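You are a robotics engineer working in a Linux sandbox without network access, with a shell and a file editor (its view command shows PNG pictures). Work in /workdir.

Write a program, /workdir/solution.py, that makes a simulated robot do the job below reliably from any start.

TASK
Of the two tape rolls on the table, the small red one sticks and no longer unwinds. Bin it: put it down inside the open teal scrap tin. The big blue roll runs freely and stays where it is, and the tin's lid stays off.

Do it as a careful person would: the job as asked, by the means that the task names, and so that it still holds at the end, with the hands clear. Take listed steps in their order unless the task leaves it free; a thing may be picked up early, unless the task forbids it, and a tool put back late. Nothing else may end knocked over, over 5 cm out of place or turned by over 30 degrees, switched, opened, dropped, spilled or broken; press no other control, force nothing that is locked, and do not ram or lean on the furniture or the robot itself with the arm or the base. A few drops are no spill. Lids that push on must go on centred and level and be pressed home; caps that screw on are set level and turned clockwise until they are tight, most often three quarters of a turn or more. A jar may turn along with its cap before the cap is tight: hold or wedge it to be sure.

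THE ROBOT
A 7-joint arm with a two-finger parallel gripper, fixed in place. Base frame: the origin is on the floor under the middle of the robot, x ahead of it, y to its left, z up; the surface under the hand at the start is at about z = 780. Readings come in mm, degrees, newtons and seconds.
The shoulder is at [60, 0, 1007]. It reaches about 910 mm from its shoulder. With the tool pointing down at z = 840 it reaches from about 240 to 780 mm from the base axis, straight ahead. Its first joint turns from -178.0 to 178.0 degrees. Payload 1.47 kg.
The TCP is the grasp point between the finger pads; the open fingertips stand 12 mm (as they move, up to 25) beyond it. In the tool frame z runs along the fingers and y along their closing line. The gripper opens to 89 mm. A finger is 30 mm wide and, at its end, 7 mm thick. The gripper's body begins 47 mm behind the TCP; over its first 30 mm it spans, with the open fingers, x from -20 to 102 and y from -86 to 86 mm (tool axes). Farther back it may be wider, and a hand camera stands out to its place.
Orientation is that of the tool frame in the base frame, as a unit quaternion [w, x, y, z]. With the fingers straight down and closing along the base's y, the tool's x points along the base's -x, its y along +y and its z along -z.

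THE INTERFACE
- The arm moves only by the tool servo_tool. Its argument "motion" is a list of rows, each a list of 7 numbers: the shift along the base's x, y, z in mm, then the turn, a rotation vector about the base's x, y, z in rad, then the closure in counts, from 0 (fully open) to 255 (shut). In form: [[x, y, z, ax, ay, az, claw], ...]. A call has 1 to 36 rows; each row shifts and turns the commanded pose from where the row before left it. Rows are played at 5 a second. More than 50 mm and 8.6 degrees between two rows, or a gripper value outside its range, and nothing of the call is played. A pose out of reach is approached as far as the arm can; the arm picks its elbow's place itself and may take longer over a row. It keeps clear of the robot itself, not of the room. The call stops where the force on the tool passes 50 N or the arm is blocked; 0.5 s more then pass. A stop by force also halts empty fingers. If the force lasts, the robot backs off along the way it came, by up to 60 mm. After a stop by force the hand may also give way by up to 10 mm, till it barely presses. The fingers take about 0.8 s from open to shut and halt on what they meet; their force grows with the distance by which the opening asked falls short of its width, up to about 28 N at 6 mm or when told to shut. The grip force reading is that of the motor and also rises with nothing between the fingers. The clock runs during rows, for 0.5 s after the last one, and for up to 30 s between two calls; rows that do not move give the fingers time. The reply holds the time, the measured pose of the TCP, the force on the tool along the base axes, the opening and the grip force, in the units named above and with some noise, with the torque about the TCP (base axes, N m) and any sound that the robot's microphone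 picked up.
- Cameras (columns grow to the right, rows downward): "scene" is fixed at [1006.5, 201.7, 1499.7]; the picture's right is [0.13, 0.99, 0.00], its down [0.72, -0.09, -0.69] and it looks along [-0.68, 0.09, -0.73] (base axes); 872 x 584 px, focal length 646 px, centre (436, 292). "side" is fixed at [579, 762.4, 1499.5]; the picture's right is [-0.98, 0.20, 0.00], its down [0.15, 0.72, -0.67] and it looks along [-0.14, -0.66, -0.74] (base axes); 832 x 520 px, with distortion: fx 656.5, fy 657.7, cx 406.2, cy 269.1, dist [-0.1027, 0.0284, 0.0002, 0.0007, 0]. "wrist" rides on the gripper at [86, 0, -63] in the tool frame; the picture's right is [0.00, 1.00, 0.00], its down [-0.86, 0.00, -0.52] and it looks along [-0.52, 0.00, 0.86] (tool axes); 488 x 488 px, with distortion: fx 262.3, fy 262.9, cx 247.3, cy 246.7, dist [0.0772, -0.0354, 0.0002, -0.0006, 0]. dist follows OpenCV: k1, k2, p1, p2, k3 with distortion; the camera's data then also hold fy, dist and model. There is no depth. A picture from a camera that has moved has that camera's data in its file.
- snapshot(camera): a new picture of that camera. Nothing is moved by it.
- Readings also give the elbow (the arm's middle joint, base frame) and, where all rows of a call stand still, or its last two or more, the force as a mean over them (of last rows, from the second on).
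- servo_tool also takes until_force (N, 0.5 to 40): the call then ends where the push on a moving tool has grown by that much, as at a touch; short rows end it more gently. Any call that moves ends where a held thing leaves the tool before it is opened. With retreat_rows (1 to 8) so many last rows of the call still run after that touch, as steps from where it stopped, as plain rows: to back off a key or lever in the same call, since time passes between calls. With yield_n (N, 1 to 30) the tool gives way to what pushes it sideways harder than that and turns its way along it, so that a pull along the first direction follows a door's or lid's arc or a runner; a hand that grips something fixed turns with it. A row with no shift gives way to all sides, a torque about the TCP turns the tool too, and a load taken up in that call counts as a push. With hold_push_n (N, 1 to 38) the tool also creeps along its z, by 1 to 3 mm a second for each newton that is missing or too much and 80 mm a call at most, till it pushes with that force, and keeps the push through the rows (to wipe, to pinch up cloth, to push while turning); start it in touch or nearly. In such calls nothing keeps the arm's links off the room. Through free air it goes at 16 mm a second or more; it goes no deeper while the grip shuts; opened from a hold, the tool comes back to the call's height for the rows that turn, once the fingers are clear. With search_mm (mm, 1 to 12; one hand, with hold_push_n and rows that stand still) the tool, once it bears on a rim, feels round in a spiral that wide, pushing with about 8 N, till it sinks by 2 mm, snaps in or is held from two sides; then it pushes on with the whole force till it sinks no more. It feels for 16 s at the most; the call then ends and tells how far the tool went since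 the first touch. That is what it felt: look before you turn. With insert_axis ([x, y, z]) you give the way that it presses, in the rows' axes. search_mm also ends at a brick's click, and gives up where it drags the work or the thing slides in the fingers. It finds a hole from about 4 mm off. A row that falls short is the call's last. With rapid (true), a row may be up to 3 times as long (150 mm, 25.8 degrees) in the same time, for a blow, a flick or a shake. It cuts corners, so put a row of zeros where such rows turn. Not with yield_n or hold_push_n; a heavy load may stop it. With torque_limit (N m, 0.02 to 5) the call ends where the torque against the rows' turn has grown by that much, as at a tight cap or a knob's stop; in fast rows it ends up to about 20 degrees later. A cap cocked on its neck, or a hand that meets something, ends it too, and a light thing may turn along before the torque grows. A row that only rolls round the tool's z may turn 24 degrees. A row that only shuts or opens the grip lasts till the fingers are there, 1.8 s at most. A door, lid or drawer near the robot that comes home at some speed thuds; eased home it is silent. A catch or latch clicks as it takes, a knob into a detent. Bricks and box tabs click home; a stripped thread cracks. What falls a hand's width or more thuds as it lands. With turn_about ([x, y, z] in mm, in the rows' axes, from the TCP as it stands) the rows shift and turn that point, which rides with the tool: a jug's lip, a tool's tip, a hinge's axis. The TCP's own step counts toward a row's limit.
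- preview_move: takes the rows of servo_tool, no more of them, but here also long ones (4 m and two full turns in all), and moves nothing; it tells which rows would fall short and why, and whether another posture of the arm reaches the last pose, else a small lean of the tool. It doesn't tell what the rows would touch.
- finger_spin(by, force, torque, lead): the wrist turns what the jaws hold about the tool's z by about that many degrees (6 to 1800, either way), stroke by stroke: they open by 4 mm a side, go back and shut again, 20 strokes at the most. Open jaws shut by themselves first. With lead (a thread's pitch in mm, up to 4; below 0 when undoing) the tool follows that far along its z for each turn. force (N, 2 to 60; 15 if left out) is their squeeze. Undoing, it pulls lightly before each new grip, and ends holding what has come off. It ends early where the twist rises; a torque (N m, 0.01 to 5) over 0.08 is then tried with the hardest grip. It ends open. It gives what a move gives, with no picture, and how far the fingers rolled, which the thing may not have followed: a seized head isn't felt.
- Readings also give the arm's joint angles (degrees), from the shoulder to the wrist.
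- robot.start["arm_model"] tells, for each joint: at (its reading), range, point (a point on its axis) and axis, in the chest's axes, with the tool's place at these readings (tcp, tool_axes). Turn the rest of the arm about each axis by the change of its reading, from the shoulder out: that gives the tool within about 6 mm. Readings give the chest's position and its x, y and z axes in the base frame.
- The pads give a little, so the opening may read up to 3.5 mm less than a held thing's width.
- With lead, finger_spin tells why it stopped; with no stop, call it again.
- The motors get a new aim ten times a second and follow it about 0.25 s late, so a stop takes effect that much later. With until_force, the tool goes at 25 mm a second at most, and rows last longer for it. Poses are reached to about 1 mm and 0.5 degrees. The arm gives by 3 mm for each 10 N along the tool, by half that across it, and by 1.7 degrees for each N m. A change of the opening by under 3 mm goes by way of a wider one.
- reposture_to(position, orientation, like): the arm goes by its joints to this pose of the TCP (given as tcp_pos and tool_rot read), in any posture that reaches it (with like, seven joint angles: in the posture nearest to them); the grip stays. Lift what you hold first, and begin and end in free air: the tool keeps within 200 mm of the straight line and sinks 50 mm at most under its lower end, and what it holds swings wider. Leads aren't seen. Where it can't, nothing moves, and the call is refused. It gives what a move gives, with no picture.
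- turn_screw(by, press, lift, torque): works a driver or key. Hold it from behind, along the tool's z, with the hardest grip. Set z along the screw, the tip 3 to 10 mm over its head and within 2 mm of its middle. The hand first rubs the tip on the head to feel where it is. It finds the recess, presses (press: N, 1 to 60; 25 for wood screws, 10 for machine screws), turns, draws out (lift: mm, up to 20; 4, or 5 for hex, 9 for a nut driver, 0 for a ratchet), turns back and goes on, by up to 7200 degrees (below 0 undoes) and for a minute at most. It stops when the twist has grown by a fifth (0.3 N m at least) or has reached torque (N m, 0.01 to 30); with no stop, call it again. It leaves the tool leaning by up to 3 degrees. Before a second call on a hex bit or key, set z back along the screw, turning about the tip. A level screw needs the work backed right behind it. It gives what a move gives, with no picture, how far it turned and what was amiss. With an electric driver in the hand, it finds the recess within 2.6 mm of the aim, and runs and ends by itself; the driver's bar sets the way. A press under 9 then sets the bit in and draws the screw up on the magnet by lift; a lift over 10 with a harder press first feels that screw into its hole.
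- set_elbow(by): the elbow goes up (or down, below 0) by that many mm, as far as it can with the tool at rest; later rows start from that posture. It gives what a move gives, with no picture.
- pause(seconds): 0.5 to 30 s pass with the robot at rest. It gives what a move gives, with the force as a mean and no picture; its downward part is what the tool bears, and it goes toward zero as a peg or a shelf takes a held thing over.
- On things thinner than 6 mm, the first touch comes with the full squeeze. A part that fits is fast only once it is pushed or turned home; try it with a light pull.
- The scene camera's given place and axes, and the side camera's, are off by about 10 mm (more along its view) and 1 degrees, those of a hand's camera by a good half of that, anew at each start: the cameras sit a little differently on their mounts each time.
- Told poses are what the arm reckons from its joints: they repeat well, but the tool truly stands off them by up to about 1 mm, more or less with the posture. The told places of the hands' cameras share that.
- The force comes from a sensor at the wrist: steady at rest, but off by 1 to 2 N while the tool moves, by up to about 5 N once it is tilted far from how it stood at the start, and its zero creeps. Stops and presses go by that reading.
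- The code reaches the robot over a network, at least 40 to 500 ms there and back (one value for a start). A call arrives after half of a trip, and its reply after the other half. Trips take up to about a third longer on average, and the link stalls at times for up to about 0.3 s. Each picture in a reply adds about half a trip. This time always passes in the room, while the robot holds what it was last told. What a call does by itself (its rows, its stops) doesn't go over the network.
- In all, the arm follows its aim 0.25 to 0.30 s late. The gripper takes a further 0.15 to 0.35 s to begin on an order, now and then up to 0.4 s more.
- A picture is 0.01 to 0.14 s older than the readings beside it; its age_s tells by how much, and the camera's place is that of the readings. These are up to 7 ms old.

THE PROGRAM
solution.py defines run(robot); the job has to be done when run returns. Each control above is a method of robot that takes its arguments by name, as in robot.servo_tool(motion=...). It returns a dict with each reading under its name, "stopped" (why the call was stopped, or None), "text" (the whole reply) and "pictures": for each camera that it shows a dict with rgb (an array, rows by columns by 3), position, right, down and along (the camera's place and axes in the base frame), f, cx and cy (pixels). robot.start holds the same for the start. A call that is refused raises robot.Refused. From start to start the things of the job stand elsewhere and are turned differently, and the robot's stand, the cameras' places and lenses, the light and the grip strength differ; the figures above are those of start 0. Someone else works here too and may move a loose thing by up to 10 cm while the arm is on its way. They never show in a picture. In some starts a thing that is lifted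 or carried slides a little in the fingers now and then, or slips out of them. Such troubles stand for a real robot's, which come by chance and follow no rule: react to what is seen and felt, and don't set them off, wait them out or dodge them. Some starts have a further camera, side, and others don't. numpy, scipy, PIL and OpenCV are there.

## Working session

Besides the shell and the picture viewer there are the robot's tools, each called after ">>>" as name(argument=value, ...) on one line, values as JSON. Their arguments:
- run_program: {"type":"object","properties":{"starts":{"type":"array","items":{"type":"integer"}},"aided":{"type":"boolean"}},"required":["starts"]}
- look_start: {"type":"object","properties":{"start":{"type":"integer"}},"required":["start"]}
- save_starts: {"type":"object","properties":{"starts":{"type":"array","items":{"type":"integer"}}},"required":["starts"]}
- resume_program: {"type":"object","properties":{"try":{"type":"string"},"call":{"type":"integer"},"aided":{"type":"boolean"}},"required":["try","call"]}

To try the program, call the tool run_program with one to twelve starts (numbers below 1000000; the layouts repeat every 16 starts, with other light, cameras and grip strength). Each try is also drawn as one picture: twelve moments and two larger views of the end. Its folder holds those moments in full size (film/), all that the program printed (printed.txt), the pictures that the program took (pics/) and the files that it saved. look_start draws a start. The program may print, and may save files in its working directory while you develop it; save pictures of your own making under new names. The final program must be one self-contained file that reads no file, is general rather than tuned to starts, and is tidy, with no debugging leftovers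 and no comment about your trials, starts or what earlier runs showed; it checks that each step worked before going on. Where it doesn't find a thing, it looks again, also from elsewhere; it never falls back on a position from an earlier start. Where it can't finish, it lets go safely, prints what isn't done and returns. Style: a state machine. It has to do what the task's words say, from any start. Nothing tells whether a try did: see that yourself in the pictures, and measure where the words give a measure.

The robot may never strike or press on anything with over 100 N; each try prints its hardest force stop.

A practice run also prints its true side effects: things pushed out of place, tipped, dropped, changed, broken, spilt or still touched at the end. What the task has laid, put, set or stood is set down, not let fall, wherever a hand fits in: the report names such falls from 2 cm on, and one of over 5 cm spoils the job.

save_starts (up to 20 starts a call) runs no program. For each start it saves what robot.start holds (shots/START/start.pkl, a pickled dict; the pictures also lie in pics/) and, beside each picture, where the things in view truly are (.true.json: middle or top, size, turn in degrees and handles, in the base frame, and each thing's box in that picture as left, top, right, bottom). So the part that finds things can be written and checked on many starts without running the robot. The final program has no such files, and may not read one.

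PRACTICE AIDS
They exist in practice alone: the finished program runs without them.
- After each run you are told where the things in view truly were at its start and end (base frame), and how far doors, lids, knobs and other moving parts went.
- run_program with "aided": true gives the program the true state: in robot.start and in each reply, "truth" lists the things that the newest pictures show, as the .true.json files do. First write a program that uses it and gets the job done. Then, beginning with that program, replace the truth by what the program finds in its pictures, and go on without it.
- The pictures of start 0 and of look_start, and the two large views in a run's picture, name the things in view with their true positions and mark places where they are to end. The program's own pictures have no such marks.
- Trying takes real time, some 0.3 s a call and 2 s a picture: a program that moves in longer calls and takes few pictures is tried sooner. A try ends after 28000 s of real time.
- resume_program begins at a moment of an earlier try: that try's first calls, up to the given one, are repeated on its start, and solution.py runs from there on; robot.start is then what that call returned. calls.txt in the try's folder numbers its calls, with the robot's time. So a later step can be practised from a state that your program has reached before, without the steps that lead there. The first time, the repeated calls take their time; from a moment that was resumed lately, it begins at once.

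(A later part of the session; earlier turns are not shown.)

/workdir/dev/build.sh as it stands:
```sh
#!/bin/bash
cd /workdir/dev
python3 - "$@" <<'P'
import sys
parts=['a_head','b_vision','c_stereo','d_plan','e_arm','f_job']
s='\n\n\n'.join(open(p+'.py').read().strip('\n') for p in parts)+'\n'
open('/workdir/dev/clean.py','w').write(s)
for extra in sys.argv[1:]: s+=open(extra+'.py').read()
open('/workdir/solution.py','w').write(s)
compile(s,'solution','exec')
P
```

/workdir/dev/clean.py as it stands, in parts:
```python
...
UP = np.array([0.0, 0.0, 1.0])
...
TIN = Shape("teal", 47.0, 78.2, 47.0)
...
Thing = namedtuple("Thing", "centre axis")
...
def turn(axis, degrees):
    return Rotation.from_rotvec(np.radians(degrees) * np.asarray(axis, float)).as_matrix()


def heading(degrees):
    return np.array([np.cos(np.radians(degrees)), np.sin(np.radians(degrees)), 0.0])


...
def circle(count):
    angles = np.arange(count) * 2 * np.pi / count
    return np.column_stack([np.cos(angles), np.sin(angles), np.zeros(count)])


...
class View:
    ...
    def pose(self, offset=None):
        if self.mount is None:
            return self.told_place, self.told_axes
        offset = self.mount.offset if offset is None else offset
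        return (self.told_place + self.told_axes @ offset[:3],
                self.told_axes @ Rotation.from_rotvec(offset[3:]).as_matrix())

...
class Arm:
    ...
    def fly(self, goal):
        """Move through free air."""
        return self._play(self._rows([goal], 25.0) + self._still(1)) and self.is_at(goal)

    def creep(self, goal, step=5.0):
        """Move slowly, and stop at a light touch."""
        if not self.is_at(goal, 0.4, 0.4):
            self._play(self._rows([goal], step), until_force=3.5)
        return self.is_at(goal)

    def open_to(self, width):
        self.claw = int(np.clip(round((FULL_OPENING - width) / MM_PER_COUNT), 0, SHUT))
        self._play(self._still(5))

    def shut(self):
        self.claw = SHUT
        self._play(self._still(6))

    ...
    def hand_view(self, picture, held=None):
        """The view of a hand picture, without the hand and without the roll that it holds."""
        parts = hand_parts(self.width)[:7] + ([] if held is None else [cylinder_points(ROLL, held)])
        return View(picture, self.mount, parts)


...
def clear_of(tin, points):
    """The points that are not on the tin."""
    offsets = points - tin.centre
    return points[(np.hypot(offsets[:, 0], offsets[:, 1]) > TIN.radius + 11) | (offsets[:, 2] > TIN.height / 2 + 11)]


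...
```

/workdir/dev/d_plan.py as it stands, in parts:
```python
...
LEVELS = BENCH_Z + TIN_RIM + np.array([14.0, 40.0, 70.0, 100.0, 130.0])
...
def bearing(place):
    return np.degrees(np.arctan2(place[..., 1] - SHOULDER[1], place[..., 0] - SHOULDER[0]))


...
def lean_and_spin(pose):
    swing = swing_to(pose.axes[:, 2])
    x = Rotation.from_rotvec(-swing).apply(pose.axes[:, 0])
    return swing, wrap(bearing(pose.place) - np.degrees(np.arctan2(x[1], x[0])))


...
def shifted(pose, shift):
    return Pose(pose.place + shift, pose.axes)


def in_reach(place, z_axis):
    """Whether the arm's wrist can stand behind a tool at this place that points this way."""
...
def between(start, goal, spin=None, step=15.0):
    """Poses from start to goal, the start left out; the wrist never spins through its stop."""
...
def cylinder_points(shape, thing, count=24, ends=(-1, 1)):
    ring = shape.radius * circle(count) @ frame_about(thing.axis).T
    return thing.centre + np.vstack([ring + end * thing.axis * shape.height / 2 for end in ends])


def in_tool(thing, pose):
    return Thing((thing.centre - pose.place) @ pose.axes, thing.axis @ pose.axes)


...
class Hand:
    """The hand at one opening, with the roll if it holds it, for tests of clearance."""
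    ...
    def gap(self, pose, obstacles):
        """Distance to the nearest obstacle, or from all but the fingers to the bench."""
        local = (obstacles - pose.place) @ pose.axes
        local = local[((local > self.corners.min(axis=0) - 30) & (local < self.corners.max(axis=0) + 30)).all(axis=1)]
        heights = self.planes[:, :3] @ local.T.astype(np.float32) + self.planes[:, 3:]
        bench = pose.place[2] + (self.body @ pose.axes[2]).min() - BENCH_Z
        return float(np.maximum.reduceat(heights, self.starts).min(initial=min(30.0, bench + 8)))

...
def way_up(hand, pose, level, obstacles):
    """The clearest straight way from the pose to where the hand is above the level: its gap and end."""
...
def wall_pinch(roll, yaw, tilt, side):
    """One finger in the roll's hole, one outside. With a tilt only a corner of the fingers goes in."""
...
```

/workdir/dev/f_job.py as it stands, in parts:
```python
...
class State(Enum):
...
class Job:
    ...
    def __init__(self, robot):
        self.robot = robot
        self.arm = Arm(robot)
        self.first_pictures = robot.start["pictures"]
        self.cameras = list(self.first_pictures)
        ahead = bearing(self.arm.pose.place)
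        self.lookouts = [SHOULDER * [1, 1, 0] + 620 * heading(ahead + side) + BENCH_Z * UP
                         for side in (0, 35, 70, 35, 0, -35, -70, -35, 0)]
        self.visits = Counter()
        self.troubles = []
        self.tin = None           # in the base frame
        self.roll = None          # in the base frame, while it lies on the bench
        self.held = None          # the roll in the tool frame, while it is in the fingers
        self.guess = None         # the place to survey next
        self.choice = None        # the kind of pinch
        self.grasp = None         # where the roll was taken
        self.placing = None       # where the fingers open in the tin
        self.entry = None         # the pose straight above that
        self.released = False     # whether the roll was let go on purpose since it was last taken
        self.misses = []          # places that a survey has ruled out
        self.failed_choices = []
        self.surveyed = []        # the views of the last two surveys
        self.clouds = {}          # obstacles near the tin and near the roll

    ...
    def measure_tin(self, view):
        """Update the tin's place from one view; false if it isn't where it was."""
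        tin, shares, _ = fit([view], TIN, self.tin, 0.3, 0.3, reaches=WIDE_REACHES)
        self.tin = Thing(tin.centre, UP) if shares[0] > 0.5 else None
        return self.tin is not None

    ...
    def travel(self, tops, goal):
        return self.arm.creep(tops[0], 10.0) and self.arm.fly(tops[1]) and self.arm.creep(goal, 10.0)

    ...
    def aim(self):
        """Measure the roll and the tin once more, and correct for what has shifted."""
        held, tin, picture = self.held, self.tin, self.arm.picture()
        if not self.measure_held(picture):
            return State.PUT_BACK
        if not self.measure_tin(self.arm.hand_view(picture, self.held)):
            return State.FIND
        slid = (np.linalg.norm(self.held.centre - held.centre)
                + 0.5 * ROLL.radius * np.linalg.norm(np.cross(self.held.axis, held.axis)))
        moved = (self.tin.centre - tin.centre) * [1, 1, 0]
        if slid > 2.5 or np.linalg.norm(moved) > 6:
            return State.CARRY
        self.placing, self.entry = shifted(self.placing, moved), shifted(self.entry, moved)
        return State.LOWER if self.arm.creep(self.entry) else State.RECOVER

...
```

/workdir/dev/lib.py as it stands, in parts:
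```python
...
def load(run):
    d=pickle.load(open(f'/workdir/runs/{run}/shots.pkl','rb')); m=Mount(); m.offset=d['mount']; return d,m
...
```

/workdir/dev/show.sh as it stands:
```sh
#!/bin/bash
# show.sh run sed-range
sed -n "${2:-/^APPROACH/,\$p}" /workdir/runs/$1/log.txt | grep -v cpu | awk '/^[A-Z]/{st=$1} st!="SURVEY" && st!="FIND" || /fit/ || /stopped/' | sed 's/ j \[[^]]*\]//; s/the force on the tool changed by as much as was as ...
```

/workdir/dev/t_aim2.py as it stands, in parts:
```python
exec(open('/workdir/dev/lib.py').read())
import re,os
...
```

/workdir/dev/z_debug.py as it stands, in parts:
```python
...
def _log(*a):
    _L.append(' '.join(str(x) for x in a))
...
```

```bash
cd /workdir/dev; python3 - <<'E'
s=open('f_job.py').read()
s=s.replace("""        if not self.measure_tin(self.arm.hand_view(picture, self.held)):
            return State.FIND
""","""        if not self.measure_tin(self.arm.hand_view(picture, self.held)):
            if all(np.linalg.norm(place - tin.centre) > 5 for place in self.doubted):
                self.doubted.append(tin.centre)
                return State.FIND
            self.tin = tin        # a new survey has found it here again; the roll only hides it
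""")
s=s.replace("""        self.failed_choices = []
""","""        self.doubted = []         # places of the tin that have been sent back for a new survey
        self.failed_choices = []
""")
open('f_job.py','w').write(s)
E
cat > y_slip.py <<'E'

_KEYS=[389.7,421.0,388.2,268.9,313.0,289.4,180.3,380.7,151.2,(359.7,61.9),(359.7,245.2),377.9,461.5,423.4,181.1,458.8]
def _layout(robot):
    p=robot.start['tcp_pos']
    return int(np.argmin([abs(p[0]-k) if np.isscalar(k) else abs(p[0]-k[0])+abs(p[1]-k[1]) for k in _KEYS]))
def SETUP(job):
    kind=PLAN[_layout(job.robot)]; travel=job.travel; left=list(kind[1:])
    def slip_travel(tops, goal):
        if job.held is None or not left: return travel(tops, goal)
        t=left.pop(0); a=job.arm; a.creep(tops[0],10.0); way=between(tops[0],tops[1],step=4.0)
        a.fly(way[int(t*(len(way)-1))]); a.open_to(30); a.shut(); _log('   FORCED SLIP', t); return False
    if kind[0]=='slip': job.travel=slip_travel
    if kind[0]=='tin':
        lift=job.lift
        def moved_lift():
            if left: job.tin=Thing(job.tin.centre+left.pop(0),UP); _log('   BELIEF MOVED')
            return lift()
        job.lift=moved_lift
PLAN={4:('slip',.6,.5),5:('slip',.45,.9),13:('slip',.7),6:('tin',np.array([-60,-40,0.])),1:('tin',np.array([-10,-22,0.])),8:('slip',.5)}
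E
./build.sh z_debug y_slip
```

```text
(no output)
```

>>> run_program(starts=[4,5,13,6,1,8], aided=true)

```text
start 4: the program ran to its end; ended at 240 s after 120 calls; force stops 0; side effects: none; picture: runs/017_start4/film.png
truly, at the start (base frame, mm): insulating tape middle [724.0, 156.0, 789.0], turned -161.0 degrees; scrap tin middle [616.0, 429.0, 820.0], turned 37.0 degrees
truly, at the end (base frame, mm): insulating tape middle [610.0, 425.0, 793.0], turned 25.0 degrees; scrap tin middle [615.0, 431.0, 820.0], turned 37.0 degrees; lid middle [431.0, 601.0, 802.0], turned -45.0 degrees; masking tape middle [846.0, 267.0, 792.0], turned -45.0 degrees
truly, parts that move: pusher back button slides from 0 (shut) to 5 (open) mm: -0 at the start, -0 to -0 on the way, -0 at the end; stack press button slides from 0 (shut) to 5 (open) mm: -0 at the start, -0 to -0 on the way, -0 at the end; cell call button slides from 0 (shut) to 5 (open) mm: -0 at the start, -0 to -0 on the way, -0 at the end; clamp switch turns from -45 (shut) to 45 (open) degrees: -45 at the start, -45 to -45 on the way, -45 at the end; middle cupboard right door turns from 0 (shut) to 110 (open) degrees: 0 at the start, 0 to 0 on the way, 0 at the end; main switch turns from -90 (shut) to 0 (open) degrees: 0 at the start, 0 to 0 on the way, 0 at the end; middle cupboard left door turns from 0 (shut) to 110 (open) degrees: 0 at the start, 0 to 0 on the way, 0 at the end
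Done: the red roll lies in the tin.
find surv find surv appr pinc lift carr reco veri find surv appr pinc lift carr reco veri find surv appr pinc lift carr aim lowe rele veri (45, 35, 1) lean 23 spin -1 roll [-7.9  3.3 18.2] slope 25 low 6.8

start 5: the program ran to its end; ended at 150 s after 83 calls; force stops 0; side effects: tape on the floor; picture: runs/017_start5/film.png
truly, at the start (base frame, mm): insulating tape middle [633.0, 385.0, 789.0], turned -170.0 degrees; scrap tin middle [478.0, 335.0, 820.0], turned 136.0 degrees; lid middle [431.0, 531.0, 802.0], turned -45.0 degrees
truly, at the end (base frame, mm): scrap tin middle [478.0, 335.0, 820.0], turned 136.0 degrees; lid middle [431.0, 531.0, 802.0], turned -45.0 degrees
truly, parts that move: pusher back button slides from 0 (shut) to 5 (open) mm: -0 at the start, -0 to -0 on the way, -0 at the end; stack press button slides from 0 (shut) to 5 (open) mm: -0 at the start, -0 to -0 on the way, -0 at the end; cell call button slides from 0 (shut) to 5 (open) mm: -0 at the start, -0 to -0 on the way, -0 at the end
Not done: the red roll is not seen in the tin; the roll was not found.
find surv find surv appr pinc lift carr reco veri find look find look find look find look find look find look find look find look find look find look give (45, 35, 1) lean 10 spin 14 roll [-6.   6.  14.1] slope 29 low -0.9

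start 13: the program ran to its end; ended at 524 s after 279 calls; force stops 0; side effects: none; picture: runs/017_start13/film.png
truly, at the start (base frame, mm): insulating tape middle [489.0, -496.0, 789.0], turned 67.0 degrees; scrap tin middle [603.0, -281.0, 820.0], turned 90.0 degrees
truly, at the end (base frame, mm): insulating tape middle [540.0, -413.0, 789.0], turned 22.0 degrees; scrap tin middle [603.0, -281.0, 820.0], turned 90.0 degrees; pusher back button middle [446.0, -559.0, 832.0], slid to -0.0 (shut 0.0, open 5.0); stack press button middle [407.0, -597.0, 832.0], slid to -0.0 (shut 0.0, open 5.0); masking tape middle [296.0, -439.0, 792.0], turned -135.0 degrees; cell call button middle [368.0, -636.0, 832.0], slid to -0.0 (shut 0.0, open 5.0); clamp switch middle [320.0, -684.0, 838.0], turned to -45.0 degrees (shut -45.0, open 45.0)
truly, parts that move: pusher back button slides from 0 (shut) to 5 (open) mm: -0 at the start, -0 to -0 on the way, -0 at the end; stack press button slides from 0 (shut) to 5 (open) mm: -0 at the start, -0 to -0 on the way, -0 at the end; cell call button slides from 0 (shut) to 5 (open) mm: -0 at the start, -0 to -0 on the way, -0 at the end; clamp switch turns from -45 (shut) to 45 (open) degrees: -45 at the start, -45 to -45 on the way, -45 at the end; main switch turns from -90 (shut) to 0 (open) degrees: 0 at the start, 0 to 0 on the way, 0 at the end
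Not done: the red roll is not seen in the tin; the hand found no free way to the roll; the step APPROACH came up too often.
find surv find surv appr pinc lift reco veri find surv appr pinc lift carr reco veri find surv appr pinc reco veri find surv appr reco veri find surv appr reco veri find surv appr reco veri find surv appr reco veri find surv appr reco veri find surv appr reco veri find surv appr reco veri find surv appr reco veri find surv appr reco veri find surv give (45, 35, -1) lean 15 spin 16 roll [-7.9 -3.3 15. ] slope 26 low 1.9

start 6: the program ran to its end; ended at 131 s after 70 calls; force stops 0; side effects: none; picture: runs/017_start6/film.png
truly, at the start (base frame, mm): insulating tape middle [723.0, 279.0, 789.0], turned -174.0 degrees; scrap tin middle [584.0, 355.0, 820.0], turned -123.0 degrees
truly, at the end (base frame, mm): insulating tape middle [576.0, 353.0, 793.0], turned -139.0 degrees; scrap tin middle [584.0, 355.0, 820.0], turned -123.0 degrees; lid middle [431.0, 601.0, 802.0], turned -45.0 degrees
truly, parts that move: pusher back button slides from 0 (shut) to 5 (open) mm: -0 at the start, -0 to -0 on the way, -0 at the end; stack press button slides from 0 (shut) to 5 (open) mm: -0 at the start, -0 to -0 on the way, -0 at the end; cell call button slides from 0 (shut) to 5 (open) mm: -0 at the start, -0 to -0 on the way, -0 at the end; clamp switch turns from -45 (shut) to 45 (open) degrees: -45 at the start, -45 to -45 on the way, -45 at the end; middle cupboard right door turns from 0 (shut) to 110 (open) degrees: 0 at the start, 0 to 0 on the way, 0 at the end
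Done: the red roll lies in the tin.
find surv find surv appr pinc lift carr aim find surv carr aim lowe rele veri (15, 35, 1) lean 15 spin -16 roll [-7.9  3.3 16.3] slope 25 low 4.0

start 1: the program ran to its end; ended at 166 s after 88 calls; force stops 0; side effects: none; picture: runs/017_start1/film.png
truly, at the start (base frame, mm): insulating tape middle [722.0, 339.0, 789.0], turned -160.0 degrees; scrap tin middle [695.0, 503.0, 820.0], turned -52.0 degrees
truly, at the end (base frame, mm): insulating tape middle [692.0, 492.0, 793.0], turned -130.0 degrees; scrap tin middle [695.0, 503.0, 820.0], turned -52.0 degrees; lid middle [396.0, 566.0, 802.0], turned -45.0 degrees; pusher back button middle [912.0, 304.0, 832.0], slid to -0.0 (shut 0.0, open 5.0); stack press button middle [951.0, 266.0, 832.0], slid to -0.0 (shut 0.0, open 5.0)
truly, parts that move: pusher back button slides from 0 (shut) to 5 (open) mm: -0 at the start, -0 to -0 on the way, -0 at the end; stack press button slides from 0 (shut) to 5 (open) mm: -0 at the start, -0 to -0 on the way, -0 at the end; cell call button slides from 0 (shut) to 5 (open) mm: -0 at the start, -0 to -0 on the way, -0 at the end; clamp switch turns from -45 (shut) to 45 (open) degrees: -45 at the start, -45 to -45 on the way, -45 at the end; middle cupboard right door turns from 0 (shut) to 110 (open) degrees: 0 at the start, 0 to 0 on the way, 0 at the end; stack pusher slides from 90 (shut) to -500 (open) mm: 0 at the start, 0 to 0 on the way, 0 at the end; hold-down clamp slides from 0 (shut) to 10 (open) mm: -0 at the start, -0 to -0 on the way, -0 at the end
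Done: the red roll lies in the tin.
find surv find surv appr pinc lift carr aim find surv carr aim find surv carr aim lowe rele veri (30, 35, 1) lean 27 spin -16 roll [-8.5  0.  18.9] slope 15 low 12.6

start 8: the program ran to its end; ended at 165 s after 86 calls; force stops 0; side effects: none; picture: runs/017_start8/film.png
truly, at the start (base frame, mm): insulating tape middle [294.0, 692.0, 789.0], turned -5.0 degrees; scrap tin middle [342.0, 817.0, 820.0], turned 56.0 degrees
truly, at the end (base frame, mm): insulating tape middle [341.0, 820.0, 793.0], turned -142.0 degrees; scrap tin middle [342.0, 817.0, 820.0], turned 56.0 degrees; masking tape middle [492.0, 720.0, 792.0], turned 0.0 degrees; pusher back button middle [480.0, 910.0, 832.0], slid to -0.0 (shut 0.0, open 5.0); stack press button middle [535.0, 910.0, 832.0], slid to -0.0 (shut 0.0, open 5.0); cell call button middle [590.0, 910.0, 832.0], slid to -0.0 (shut 0.0, open 5.0); lid middle [-70.0, 730.0, 802.0], turned 0.0 degrees
truly, parts that move: pusher back button slides from 0 (shut) to 5 (open) mm: -0 at the start, -0 to -0 on the way, -0 at the end; stack press button slides from 0 (shut) to 5 (open) mm: -0 at the start, -0 to -0 on the way, -0 at the end; cell call button slides from 0 (shut) to 5 (open) mm: -0 at the start, -0 to -0 on the way, -0 at the end; middle cupboard right door turns from 0 (shut) to 110 (open) degrees: 0 at the start, 0 to 0 on the way, 0 at the end; clamp switch turns from -45 (shut) to 45 (open) degrees: -45 at the start, -45 to -45 on the way, -45 at the end
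Done: the red roll lies in the tin.
find surv find surv appr pinc lift carr reco veri find surv appr pinc lift carr aim lowe rele veri (75, 35, -1) lean 43 spin 16 roll [ 4.5  0.  36.2] slope 17 low 28.3
```

View /workdir/runs/017_start5/film.png

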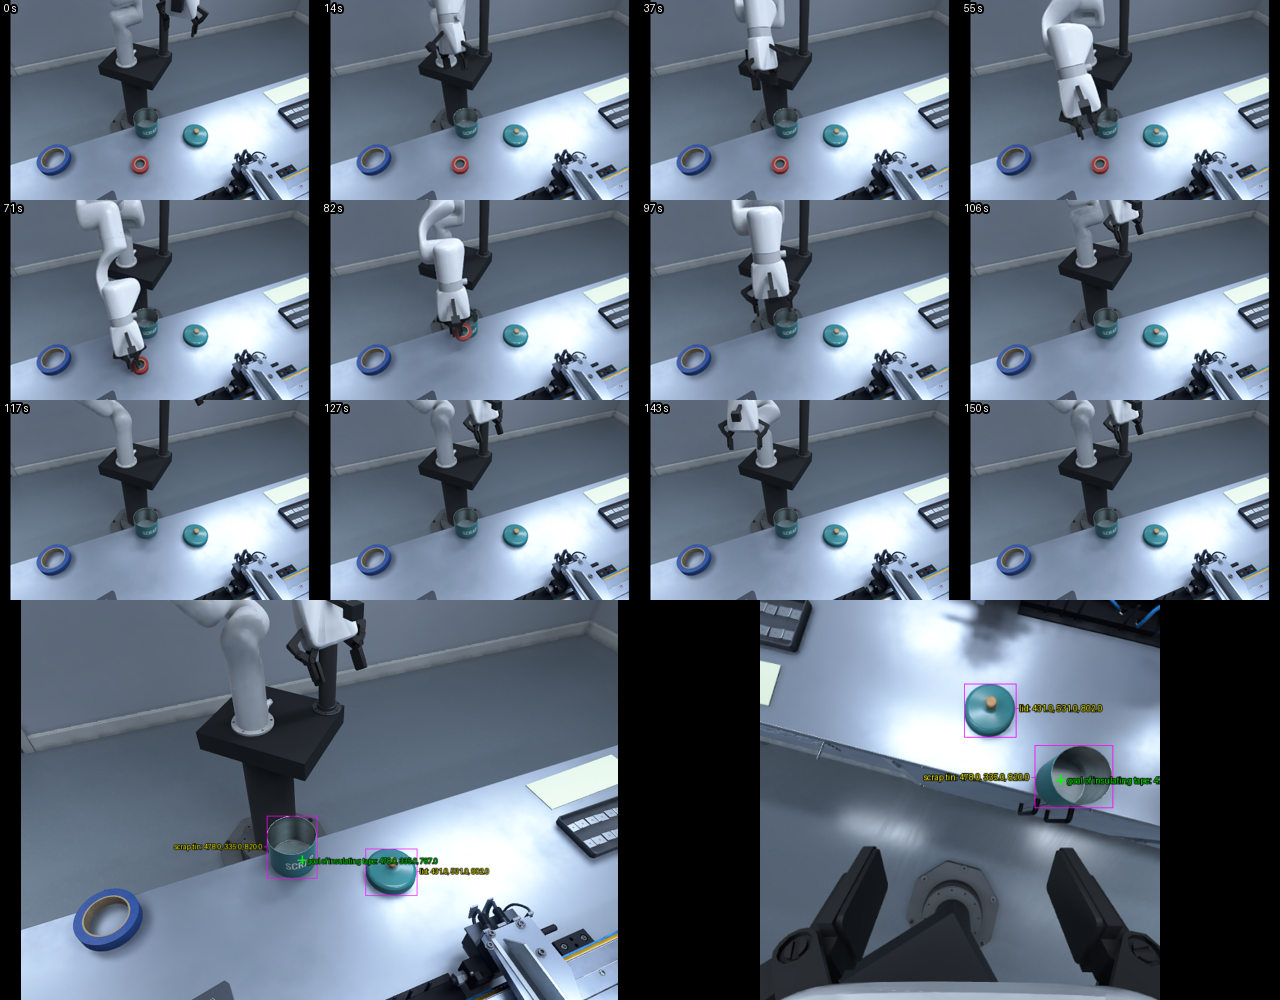

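View /workdir/runs/017_start13/film.png

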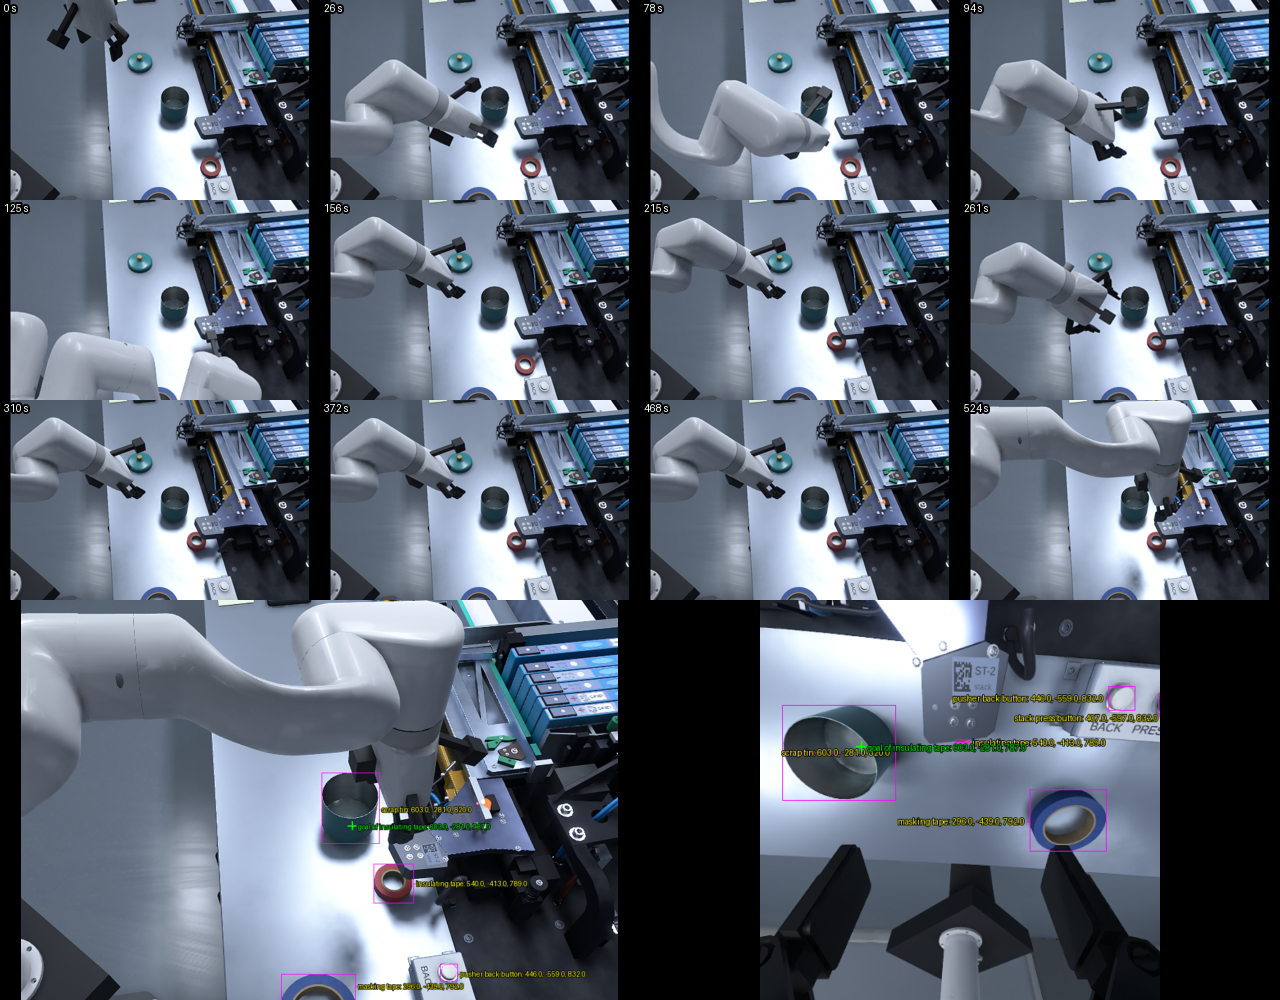

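```bash
cd /workdir/dev; ./show.sh 017_start5 | cut -c1-170 | sed -n '14,36p'; echo =====; ./show.sh 017_start13 | cut -c1-190 | sed -n '1,90p'; for s in 4 8; do grep -A12 FORCED ../runs/017_start$s/log.txt | grep -B1 -E 'snap' | grep -o "'insul[^)]*" ; grep -B3 FORCED ../runs/017_start$s/log.txt | cut -c1-80; done
```

```text
LIFT
  #33 servo 5 G t 72.8 [647.5, 365.4, 838.3] F [1.1, 0.3, 0.1] w 16.4 28.5  
  #34  [('insul', [636.0, 386.0, 812.0], 1), ('scrap', [478.0, 335.0, 820.0], 0)]
   held [ -9.1 -21.9  26.5] [ 58.   0. -82.] base [637.3 386.2 811.3] [100]
CARRY
  #35 preview every row is in reach
  #36 servo 8 G t 79.9 [646.7, 365.5, 910.7] F [0.8, 0.4, -0.1] w 16.4 27.6  
  #37 servo 5 - t 82.0 [575.5, 348.4, 917.5] F [0.5, 0.2, 0.0] w 16.4 28.3  
  #38 servo 5 - t 84.4 [575.5, 348.4, 917.4] F [0.4, 0.1, 0.2] w 30.4 0.1  ['heard: thud, thud']
  #39 servo 6 - t 87.2 [575.5, 348.4, 917.4] F [0.6, 0.2, 0.4] w 0.0 21.6  
   FORCED SLIP 0.45
   placing lean 10 spin 14 roll [-6.   6.  14.1] slope 29 low -0.9
RECOVER
  #40 servo 11 G t 92.2 [575.1, 348.3, 1018.5] F [0.6, 0.3, 0.5] w 0.0 20.7  
  #41 servo 5 - t 95.2 [575.2, 348.4, 1018.4] F [0.6, 0.3, 0.5] w 88.4 0.1  
VERIFY
  #42 servo 5 - t 97.2 [575.2, 348.4, 1018.4] F [0.6, 0.1, 0.5] w 88.4 0.1  
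  #43 servo 10 - t 100.2 [390.9, 265.4, 1024.2] F [1.0, -0.1, 0.5] w 88.4 0.0  
  #44  [('insul', [1571.0, -1945.0, 31.0], 90), ('scrap', [478.0, 335.0, 820.0], 0)]
   fit teal [478.7 335.6 818.2] d [-0.5 -0.5  0. ] ax [  0   0 100] sh [97] 
   red area 0
LOOK_AROUND
  #48 servo 8 - t 105.7 [262.3, 340.4, 1100.5] F [1.4, 0.0, 0.8] w 88.4 0.0  
=====
APPROACH
  #25 preview every row is in reach
  #26 servo 5 - t 47.1 [453.0, -453.1, 1026.8] F [-0.1, 0.1, -0.1] w 32.0 0.1  
  #27 servo 14 - t 50.6 [379.2, -475.3, 1019.4] F [0.4, -0.2, 0.3] w 32.0 0.0  
  #28 servo 21 G t 59.7 [484.2, -475.5, 839.0] F [0.2, -0.4, 0.6] w 32.0 0.0  
   choice wall_pinch (0, 35, -1)
PINCH
  #29  [('insul', [489.0, -496.0, 789.0], 0), ('scrap', [603.0, -281.0, 820.0], 0)]
   fit red [ 488.8 -496.5  789.4] d [-0.5  0.6  1. ] ax [  1   0 100] sh [ 99  96  87  92  99 100] [ 3.5  3.4  0.9  0.1  0.1 -0.1]
  #30 servo 1 G t 61.0 [483.5, -474.5, 838.6] F [0.2, -0.1, 0.5] w 32.0 0.0  
  #31 servo 9 G t 63.5 [483.4, -474.3, 816.5] F [0.0, -0.2, 0.2] w 32.0 0.0  
  #32 servo 6 - t 66.1 [483.3, -474.3, 816.3] F [0.4, -0.1, 0.3] w 17.2 22.1  
   held [-10.8  22.1  25.3] [ 57.   0. -82.] base [ 488.8 -496.5  789.4] []
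LIFT
  #33 servo 5 G t 67.8 [482.9, -474.3, 839.5] F [0.3, -0.6, 0.2] w 0.0 17.3  
   held [-10.8  22.1  25.3] [ 57.   0. -82.] base [ 488.3 -496.5  812.6] []
RECOVER
  #34 servo 21 G t 68.9 [483.2, -474.8, 839.7] F [0.2, -0.5, 0.6] w 0.0 17.5 stopped in row 1: the held thing left the tool; the commanded pose is now the measured one 
VERIFY
  #35 servo 21 G t 77.8 [413.5, -396.9, 1018.2] F [0.1, -0.4, 0.1] w 0.0 17.6  
  #36 servo 5 - t 80.7 [413.7, -397.0, 1018.1] F [0.2, -0.4, 0.3] w 88.8 0.1  
  #37 servo 9 - t 83.2 [474.8, -214.5, 1024.5] F [0.5, -0.2, 0.1] w 88.8 0.0  
  #38  [('insul', [489.0, -497.0, 789.0], 0), ('scrap', [603.0, -281.0, 820.0], 0)]
   fit teal [ 602.  -281.5  818.9] d [-0.6  0.2  0. ] ax [  0   0 100] sh [95] 
   red area 0
   fit red [ 488.3 -497.2  789. ] d [ 0.8 -0.8 -1.7] ax [  0   0 100] sh [99 96 84 94 99] 
   fit red [ 488.3 -497.3  789. ] d [-0.2  0.7 -0.1] ax [  0   0 100] sh [99 96 84 94 99] [ 3.5  3.3  0.9  0.1  0.1 -0.1]
APPROACH
  #54 preview every row is in reach
  #55 servo 5 - t 112.6 [451.9, -454.0, 1026.9] F [0.0, -0.2, -0.5] w 32.0 0.0  
  #56 servo 20 - t 117.3 [469.0, -486.5, 1019.4] F [0.0, -0.8, -0.2] w 32.0 0.1  
  #57 servo 19 G t 125.2 [469.3, -486.6, 838.7] F [-0.3, -0.6, 0.2] w 32.0 0.0  
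   choice wall_pinch (45, 35, -1)
PINCH
  #58  [('insul', [489.0, -497.0, 789.0], 0), ('scrap', [603.0, -281.0, 820.0], 0)]
   fit red [ 488.  -496.8  789.8] d [-0.4  0.5  0.9] ax [  0   0 100] sh [ 99  96  83  93  99 100] [ 3.6  3.6  0.4  0.1  0.1 -0. ]
  #59 servo 1 G t 126.6 [468.3, -485.0, 840.8] F [-0.4, 0.0, -0.4] w 32.0 0.2  
  #60 servo 10 G t 129.3 [468.5, -485.1, 815.8] F [-0.1, -0.4, 0.1] w 32.0 0.0  
  #61 servo 6 - t 131.8 [469.1, -484.7, 816.4] F [2.2, 0.6, 1.6] w 16.8 22.4  
   held [-11.4  21.9  24.4] [ 58.   0. -82.] base [ 488.  -496.8  789.8] []
LIFT
  #62 servo 5 G t 133.5 [467.8, -484.6, 839.1] F [-0.3, -0.6, -0.7] w 16.0 22.2  
  #63  [('insul', [487.0, -497.0, 811.0], 2), ('scrap', [603.0, -281.0, 820.0], 0)]
   held [-12.2  21.7  25. ] [ 59.   4. -80.] base [ 486.1 -496.7  811.5] [100]
CARRY
  #64 preview every row is in reach
  #65 servo 15 G t 138.4 [457.8, -472.3, 867.1] F [-0.2, -0.9, 0.3] w 0.0 16.7 stopped in row 4: the held thing left the tool; the commanded pose is now the measured one 
  #66 servo 13 - t 141.7 [552.9, -322.5, 977.0] F [-0.1, -0.7, -0.2] w 0.0 17.5  
  #67 servo 5 - t 144.0 [552.7, -322.7, 977.0] F [-0.3, -0.5, -0.4] w 30.0 0.0  
  #68 servo 6 - t 146.3 [552.7, -322.7, 977.0] F [-0.2, -0.5, -0.1] w 0.0 17.7  
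   FORCED SLIP 0.7
   placing lean 15 spin 16 roll [-7.9 -3.3 15. ] slope 26 low 1.9
RECOVER
  #69 servo 5 G t 148.7 [552.4, -322.5, 1018.7] F [0.0, -0.7, -0.4] w 0.0 17.6  
  #70 servo 5 - t 151.4 [552.3, -322.6, 1018.9] F [0.0, -0.7, -0.3] w 88.4 0.1  
VERIFY
  #71 servo 5 - t 153.1 [552.3, -322.6, 1018.9] F [0.2, -0.6, -0.2] w 88.4 0.0  
  #72 servo 7 - t 155.2 [473.7, -215.4, 1024.2] F [-0.3, -0.4, -0.4] w 88.4 0.1  
  #73  [('insul', [486.0, -478.0, 789.0], 0), ('scrap', [603.0, -281.0, 820.0], 0)]
   fit teal [ 602.  -281.5  818.9] d [-0.  0.  0.] ax [  0   0 100] sh [95] 
   red area 0
   fit red [ 485.3 -478.7  789.4] d [ 0.4 -0.  -0.6] ax [  0   0 100] sh [99 94 85 96 99] 
   fit red [ 485.4 -478.8  789.3] d [ 0.2 -0.1  0.2] ax [  0   0 100] sh [99 94 85 96 99] [ 3.6  3.6  0.4  0.1  0.  -0. ]
APPROACH
  #88 preview every row is in reach
  #89 servo 5 - t 185.3 [459.4, -447.8, 1026.8] F [-0.4, -0.2, -0.2] w 32.4 0.1  
  #90 servo 1 G t 186.2 [458.6, -448.9, 1028.0] F [-0.3, -0.3, -0.1] w 32.4 0.1  
  #91 servo 18 - t 190.5 [468.5, -462.5, 1019.6] F [-0.1, -0.6, -0.3] w 32.4 0.0  
  #92 servo 19 G t 198.4 [468.7, -461.7, 837.9] F [-0.3, -1.1, -0.1] w 32.4 0.0  
   choice wall_pinch (30, 35, -1)
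PINCH
  #93  [('insul', [540.0, -413.0, 789.0], 0), ('scrap', [603.0, -281.0, 820.0], 0)]
   fit red [ 485.4 -478.8  789.3] d [ 0. -0. -0.] ax [  0   0 100] sh [99 94 85 96 99  0] [ 3.6  3.6  0.4  0.1  0.  -0. ]
RECOVER
  #94 servo 19 G t 206.8 [468.3, -461.9, 1019.3] F [0.1, -0.6, -0.2] w 32.4 0.0  
  #95 servo 5 - t 209.3 [468.3, -461.8, 1019.0] F [-0.1, -0.5, 0.0] w 88.8 0.1  
VERIFY
  #96 servo 5 - t 211.1 [468.3, -461.8, 1019.0] F [-0.1, -0.8, -0.2] w 88.8 0.0  
  #97 servo 15 - t 214.8 [473.3, -215.8, 1024.0] F [-0.2, -0.4, -0.3] w 88.8 0.1  
  #98  [('insul', [540.0, -413.0, 789.0], 0), ('scrap', [603.0, -281.0, 820.0], 0)]
   fit teal [ 601.8 -281.4  819. ] d [-0.2  0.1  0.1] ax [  0   0 100] sh [94] 
   red area 0
   fit red [ 539.  -414.   789.5] d [ 1.2 -1.  -1.9] ax [  0   0 100] sh [99 93 75 94 99] 
   fit red [ 539.  -414.   789.4] d [0.3 0.8 0.3] ax [  0   0 100] sh [99 94 75 94 99] [ 3.7  3.6  0.4  0.1  0.  -0. ]
APPROACH
   choice wall_pinch (30, 35, -1)
RECOVER
  #114 servo 5 - t 243.1 [513.6, -392.5, 1027.1] F [-0.5, -0.5, -0.5] w 88.8 0.1  
VERIFY
  #115 servo 5 - t 244.8 [513.6, -392.5, 1027.1] F [-0.4, -0.6, -0.5] w 88.8 0.0  
'insul', [547.0, 388.0, 789.0], 0
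'insul', [432.0, 428.0, 789.0], 180
  #37 servo 8 - t 70.5 [650.8, 332.9, 944.0] F [0.2, 0.5, -0.6] w 17.3 22.2 j [2
  #38 servo 5 - t 72.8 [650.8, 332.8, 943.9] F [0.0, 0.3, -0.1] w 30.4 0.0 j [21
  #39 servo 6 - t 75.2 [650.8, 332.8, 943.9] F [-0.1, 0.3, 0.0] w 0.0 17.9 j [21
   FORCED SLIP 0.6
--
  #72 servo 7 - t 143.8 [531.4, 382.1, 943.1] F [0.2, 0.2, -0.6] w 18.4 22.0 j [
  #73 servo 5 - t 146.3 [531.3, 382.1, 943.6] F [0.0, 0.1, -0.2] w 30.8 0.1 j [ 
  #74 servo 6 - t 148.5 [531.3, 382.1, 943.6] F [-0.1, 0.1, -0.3] w 0.0 17.9 j [
   FORCED SLIP 0.5
'insul', [272.0, 683.0, 789.0], 180
  #38 servo 4 - t 69.1 [299.5, 752.9, 941.8] F [0.0, -0.7, -0.6] w 16.8 22.4 j [
  #39 servo 5 - t 71.2 [299.5, 752.9, 941.7] F [0.1, -0.4, 0.0] w 30.3 0.1 j [69
  #40 servo 6 - t 73.7 [299.4, 752.9, 941.7] F [0.4, -0.4, 0.0] w 0.0 18.8 j [69
   FORCED SLIP 0.5
```

```bash
cd /workdir/dev; cat > t_over.py <<'E'
exec(open('/workdir/dev/lib.py').read())
import matplotlib; matplotlib.use('Agg'); import matplotlib.pyplot as plt
d,m=load('017_start13'); P=np.vstack(list(d['clouds'].values())); c=np.array([539,-414,789.3]); tin=Thing(np.array([602,-281.4,819]),UP)
b=bearing(c); R=turn(UP,b); Q=(P-c*[1,1,0])@R; Q=Q[(np.abs(Q[:,0])<200)&(np.abs(Q[:,1])<200)]
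f,a=plt.subplots(1,2,figsize=(16,8)); s=a[0].scatter(Q[:,0],Q[:,1],c=Q[:,2],s=8,cmap='turbo',vmin=780,vmax=980); plt.colorbar(s); a[0].add_patch(plt.Circle((0,0),31,fill=False,color='r'))
t=(tin.centre-c)@R; a[0].add_patch(plt.Circle(t[:2],48,fill=False,color='g')); a[0].set_aspect(1); a[0].grid()
n=Q[np.abs(Q[:,1])<60]; a[1].scatter(n[:,0],n[:,2],c=n[:,1],s=8); a[1].add_patch(plt.Rectangle((-31,780),62,19,color='r')); a[1].set_aspect(1); a[1].grid(); plt.savefig('/workdir/dev/over.png',dpi=80)
E
python3 -c "import matplotlib" && python3 t_over.py
```

```text
Traceback (most recent call last):
  File "<string>", line 1, in <module>
    import matplotlib
ModuleNotFoundError: No module named 'matplotlib'
```

View /workdir/dev/over.png

```text
The path /workdir/dev/over.png does not exist. Please provide a valid path.
```

```bash
cd /workdir/dev; cat > t_over.py <<'E'
exec(open('/workdir/dev/lib.py').read())
d,m=load('017_start13'); P=np.vstack(list(d['clouds'].values())); c=np.array([539,-414,789.3]); tin=Thing(np.array([602,-281.4,819]),UP)
b=bearing(c); R=turn(UP,b); Q=(P-c*[1,1,0])@R; Q=Q[(np.abs(Q[:,0])<200)&(np.abs(Q[:,1])<200)]
im=np.full((800,1600,3),255,np.uint8); col=lambda v:tuple(int(x) for x in cv2.applyColorMap(np.uint8([[np.clip(v,0,1)*255]]),cv2.COLORMAP_TURBO)[0,0])
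for k in range(-200,201,50):
    cv2.line(im,(400+2*k,0),(400+2*k,800),(220,)*3); cv2.line(im,(0,400+2*k),(1600,400+2*k),(220,)*3); cv2.line(im,(1200+2*k,0),(1200+2*k,800),(220,)*3)
for q in Q[np.argsort(Q[:,2])]:
    cv2.circle(im,(int(400+2*q[0]),int(400-2*q[1])),3,col((q[2]-780)/200),-1)
    if abs(q[1])<70: cv2.circle(im,(int(1200+2*q[0]),int(700-2*(q[2]-780))),3,col((q[2]-780)/200),-1)
cv2.circle(im,(400,400),62,(0,0,255),2); t=(tin.centre-c)@R; cv2.circle(im,(int(400+2*t[0]),int(400-2*t[1])),96,(0,128,0),2); cv2.rectangle(im,(1138,700),(1262,662),(0,0,255),2)
pic=[s for s in d['shots'] if s[1]=='SURVEY'][-3][2]['rgb'][:,:,::-1]; im[0:300,1300:1600]=cv2.resize(pic[60:360,94:394],(300,300))
cv2.imwrite('/workdir/dev/over.png',im)
E
python3 t_over.py
```

```text
(no output)
```

View /workdir/dev/over.png

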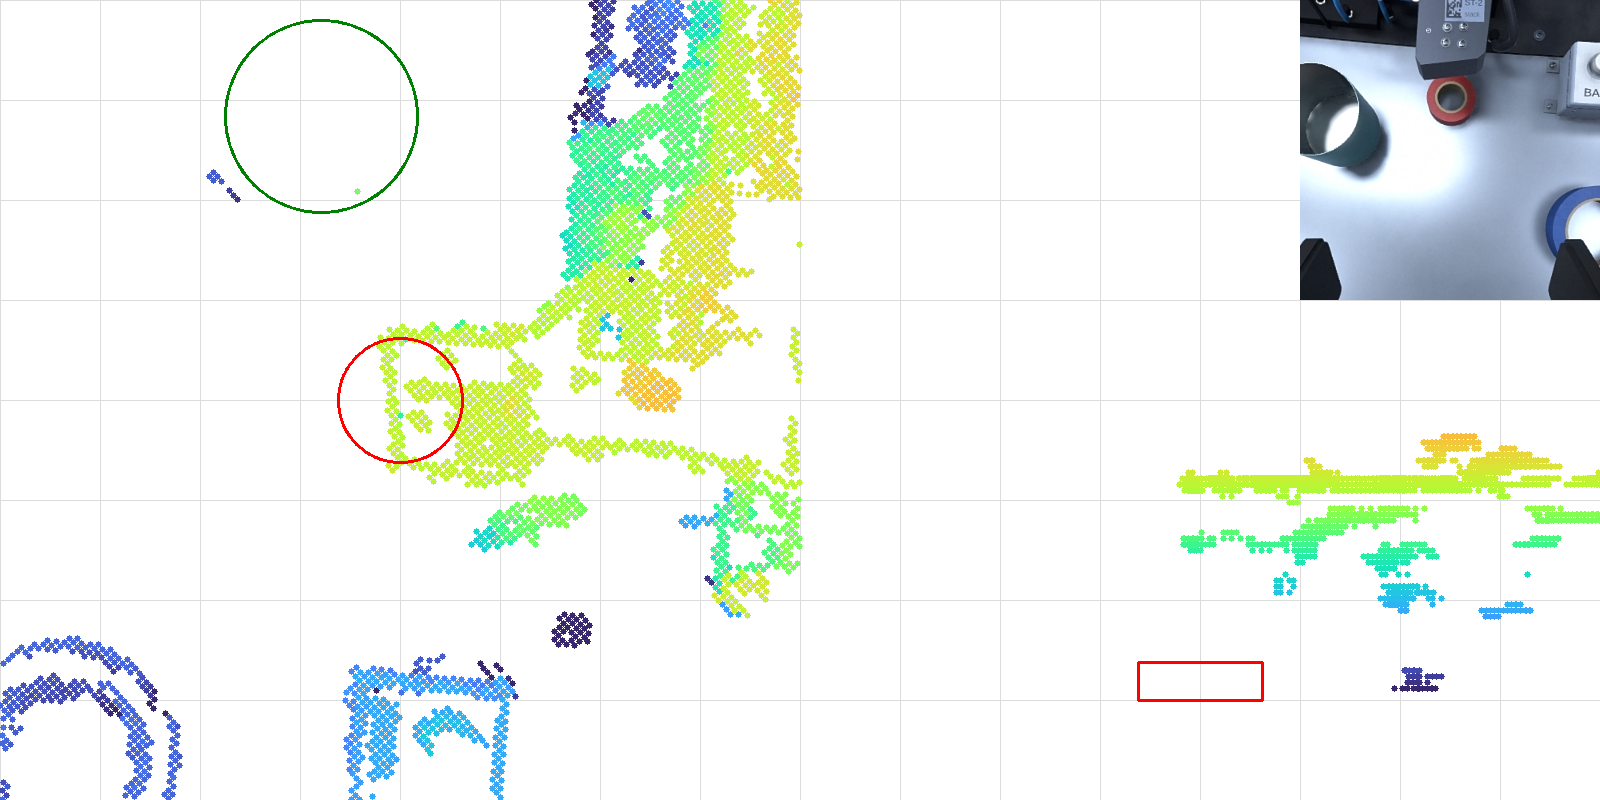

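```bash
cd /workdir/dev; cat > t_over2.py <<'E'
exec(open('/workdir/dev/lib.py').read())
d,m=load('017_start13'); P=np.vstack(list(d['clouds'].values())); c=np.array([539,-414,789.3]); tin=Thing(np.array([602,-281.4,819]),UP)
O=np.vstack([clear_of(tin,P),cylinder_points(TIN,tin,72,(-.5,0,.5,1))]); roll=Thing(c,UP); H=Hand(32)
for tilt in (35,43,50,58,65,-35,-43,-27):
    res=[]
    for yaw in range(0,360,15):
        for side in (-1,1):
            g=wall_pinch(roll,yaw,tilt,side); z=g.pose.axes[:,2]
            if in_reach(g.pose.place,z) and z@heading(bearing(c))>-.2:
                hv=shifted(g.pose,g.retreat)
                res.append((round(min(H.gap(g.pose,O),H.gap(hv,O)),1),round(H.gap(g.pose,O),1),yaw,side,round(lean_and_spin(g.pose)[1]),round(way_up(Hand(32,in_tool(roll,g.pose)),hv,LEVELS[1],O)[0],1)))
    print(tilt,[tuple(float(x) for x in r) for r in sorted(res)[::-1][:4]])
E
python3 t_over2.py
```

```text
35 [(-2.0, 1.4, 345.0, 1.0, -28.0, -1.9), (-2.1, 1.9, 315.0, 1.0, 2.0, -1.7), (-2.1, 1.9, 315.0, -1.0, 6.0, -1.7), (-2.2, 1.6, 330.0, -1.0, -9.0, -1.8)]
43 [(-0.4, 3.5, 330.0, -1.0, -9.0, -0.8), (-0.5, 1.5, 315.0, 1.0, 2.0, -0.6), (-0.6, 4.0, 345.0, -1.0, -24.0, -0.6), (-1.0, 3.2, 300.0, 1.0, 17.0, -0.5)]
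50 [(1.6, 3.5, 315.0, 1.0, 2.0, -0.8), (1.2, 1.2, 315.0, -1.0, 6.0, -0.8), (1.1, 6.0, 330.0, -1.0, -9.0, -0.4), (1.1, 4.7, 330.0, 1.0, -13.0, -1.2)]
58 [(4.0, 6.4, 315.0, 1.0, 2.0, -1.6), (3.5, 6.5, 330.0, -1.0, -9.0, -1.3), (2.8, 6.0, 345.0, -1.0, -24.0, -1.3), (2.7, 5.9, 300.0, 1.0, 17.0, -1.4)]
65 [(5.3, 12.2, 330.0, -1.0, -9.0, -2.2), (5.3, 6.3, 330.0, 1.0, -13.0, -2.3), (5.0, 12.7, 315.0, 1.0, 2.0, -2.5), (4.8, 11.4, 345.0, -1.0, -24.0, -1.7)]
-35 [(-2.0, -1.7, 165.0, -1.0, 152.0, -1.9), (-2.1, 7.6, 135.0, -1.0, -178.0, -1.7), (-2.1, 2.8, 135.0, 1.0, -174.0, -1.7), (-2.2, 8.1, 150.0, 1.0, 171.0, -1.8)]
-43 [(-0.4, 6.4, 150.0, 1.0, 171.0, -0.8), (-0.5, 6.4, 135.0, -1.0, -178.0, -0.6), (-0.6, 6.4, 165.0, 1.0, 156.0, -0.6), (-1.0, 6.4, 120.0, -1.0, -163.0, -0.5)]
-27 [(-3.6, 3.5, 150.0, 1.0, 171.0, -2.2), (-3.7, -2.2, 150.0, -1.0, 167.0, -2.2), (-3.8, -1.5, 120.0, 1.0, -159.0, -2.2), (-3.9, -0.1, 165.0, 1.0, 156.0, -2.1)]
```

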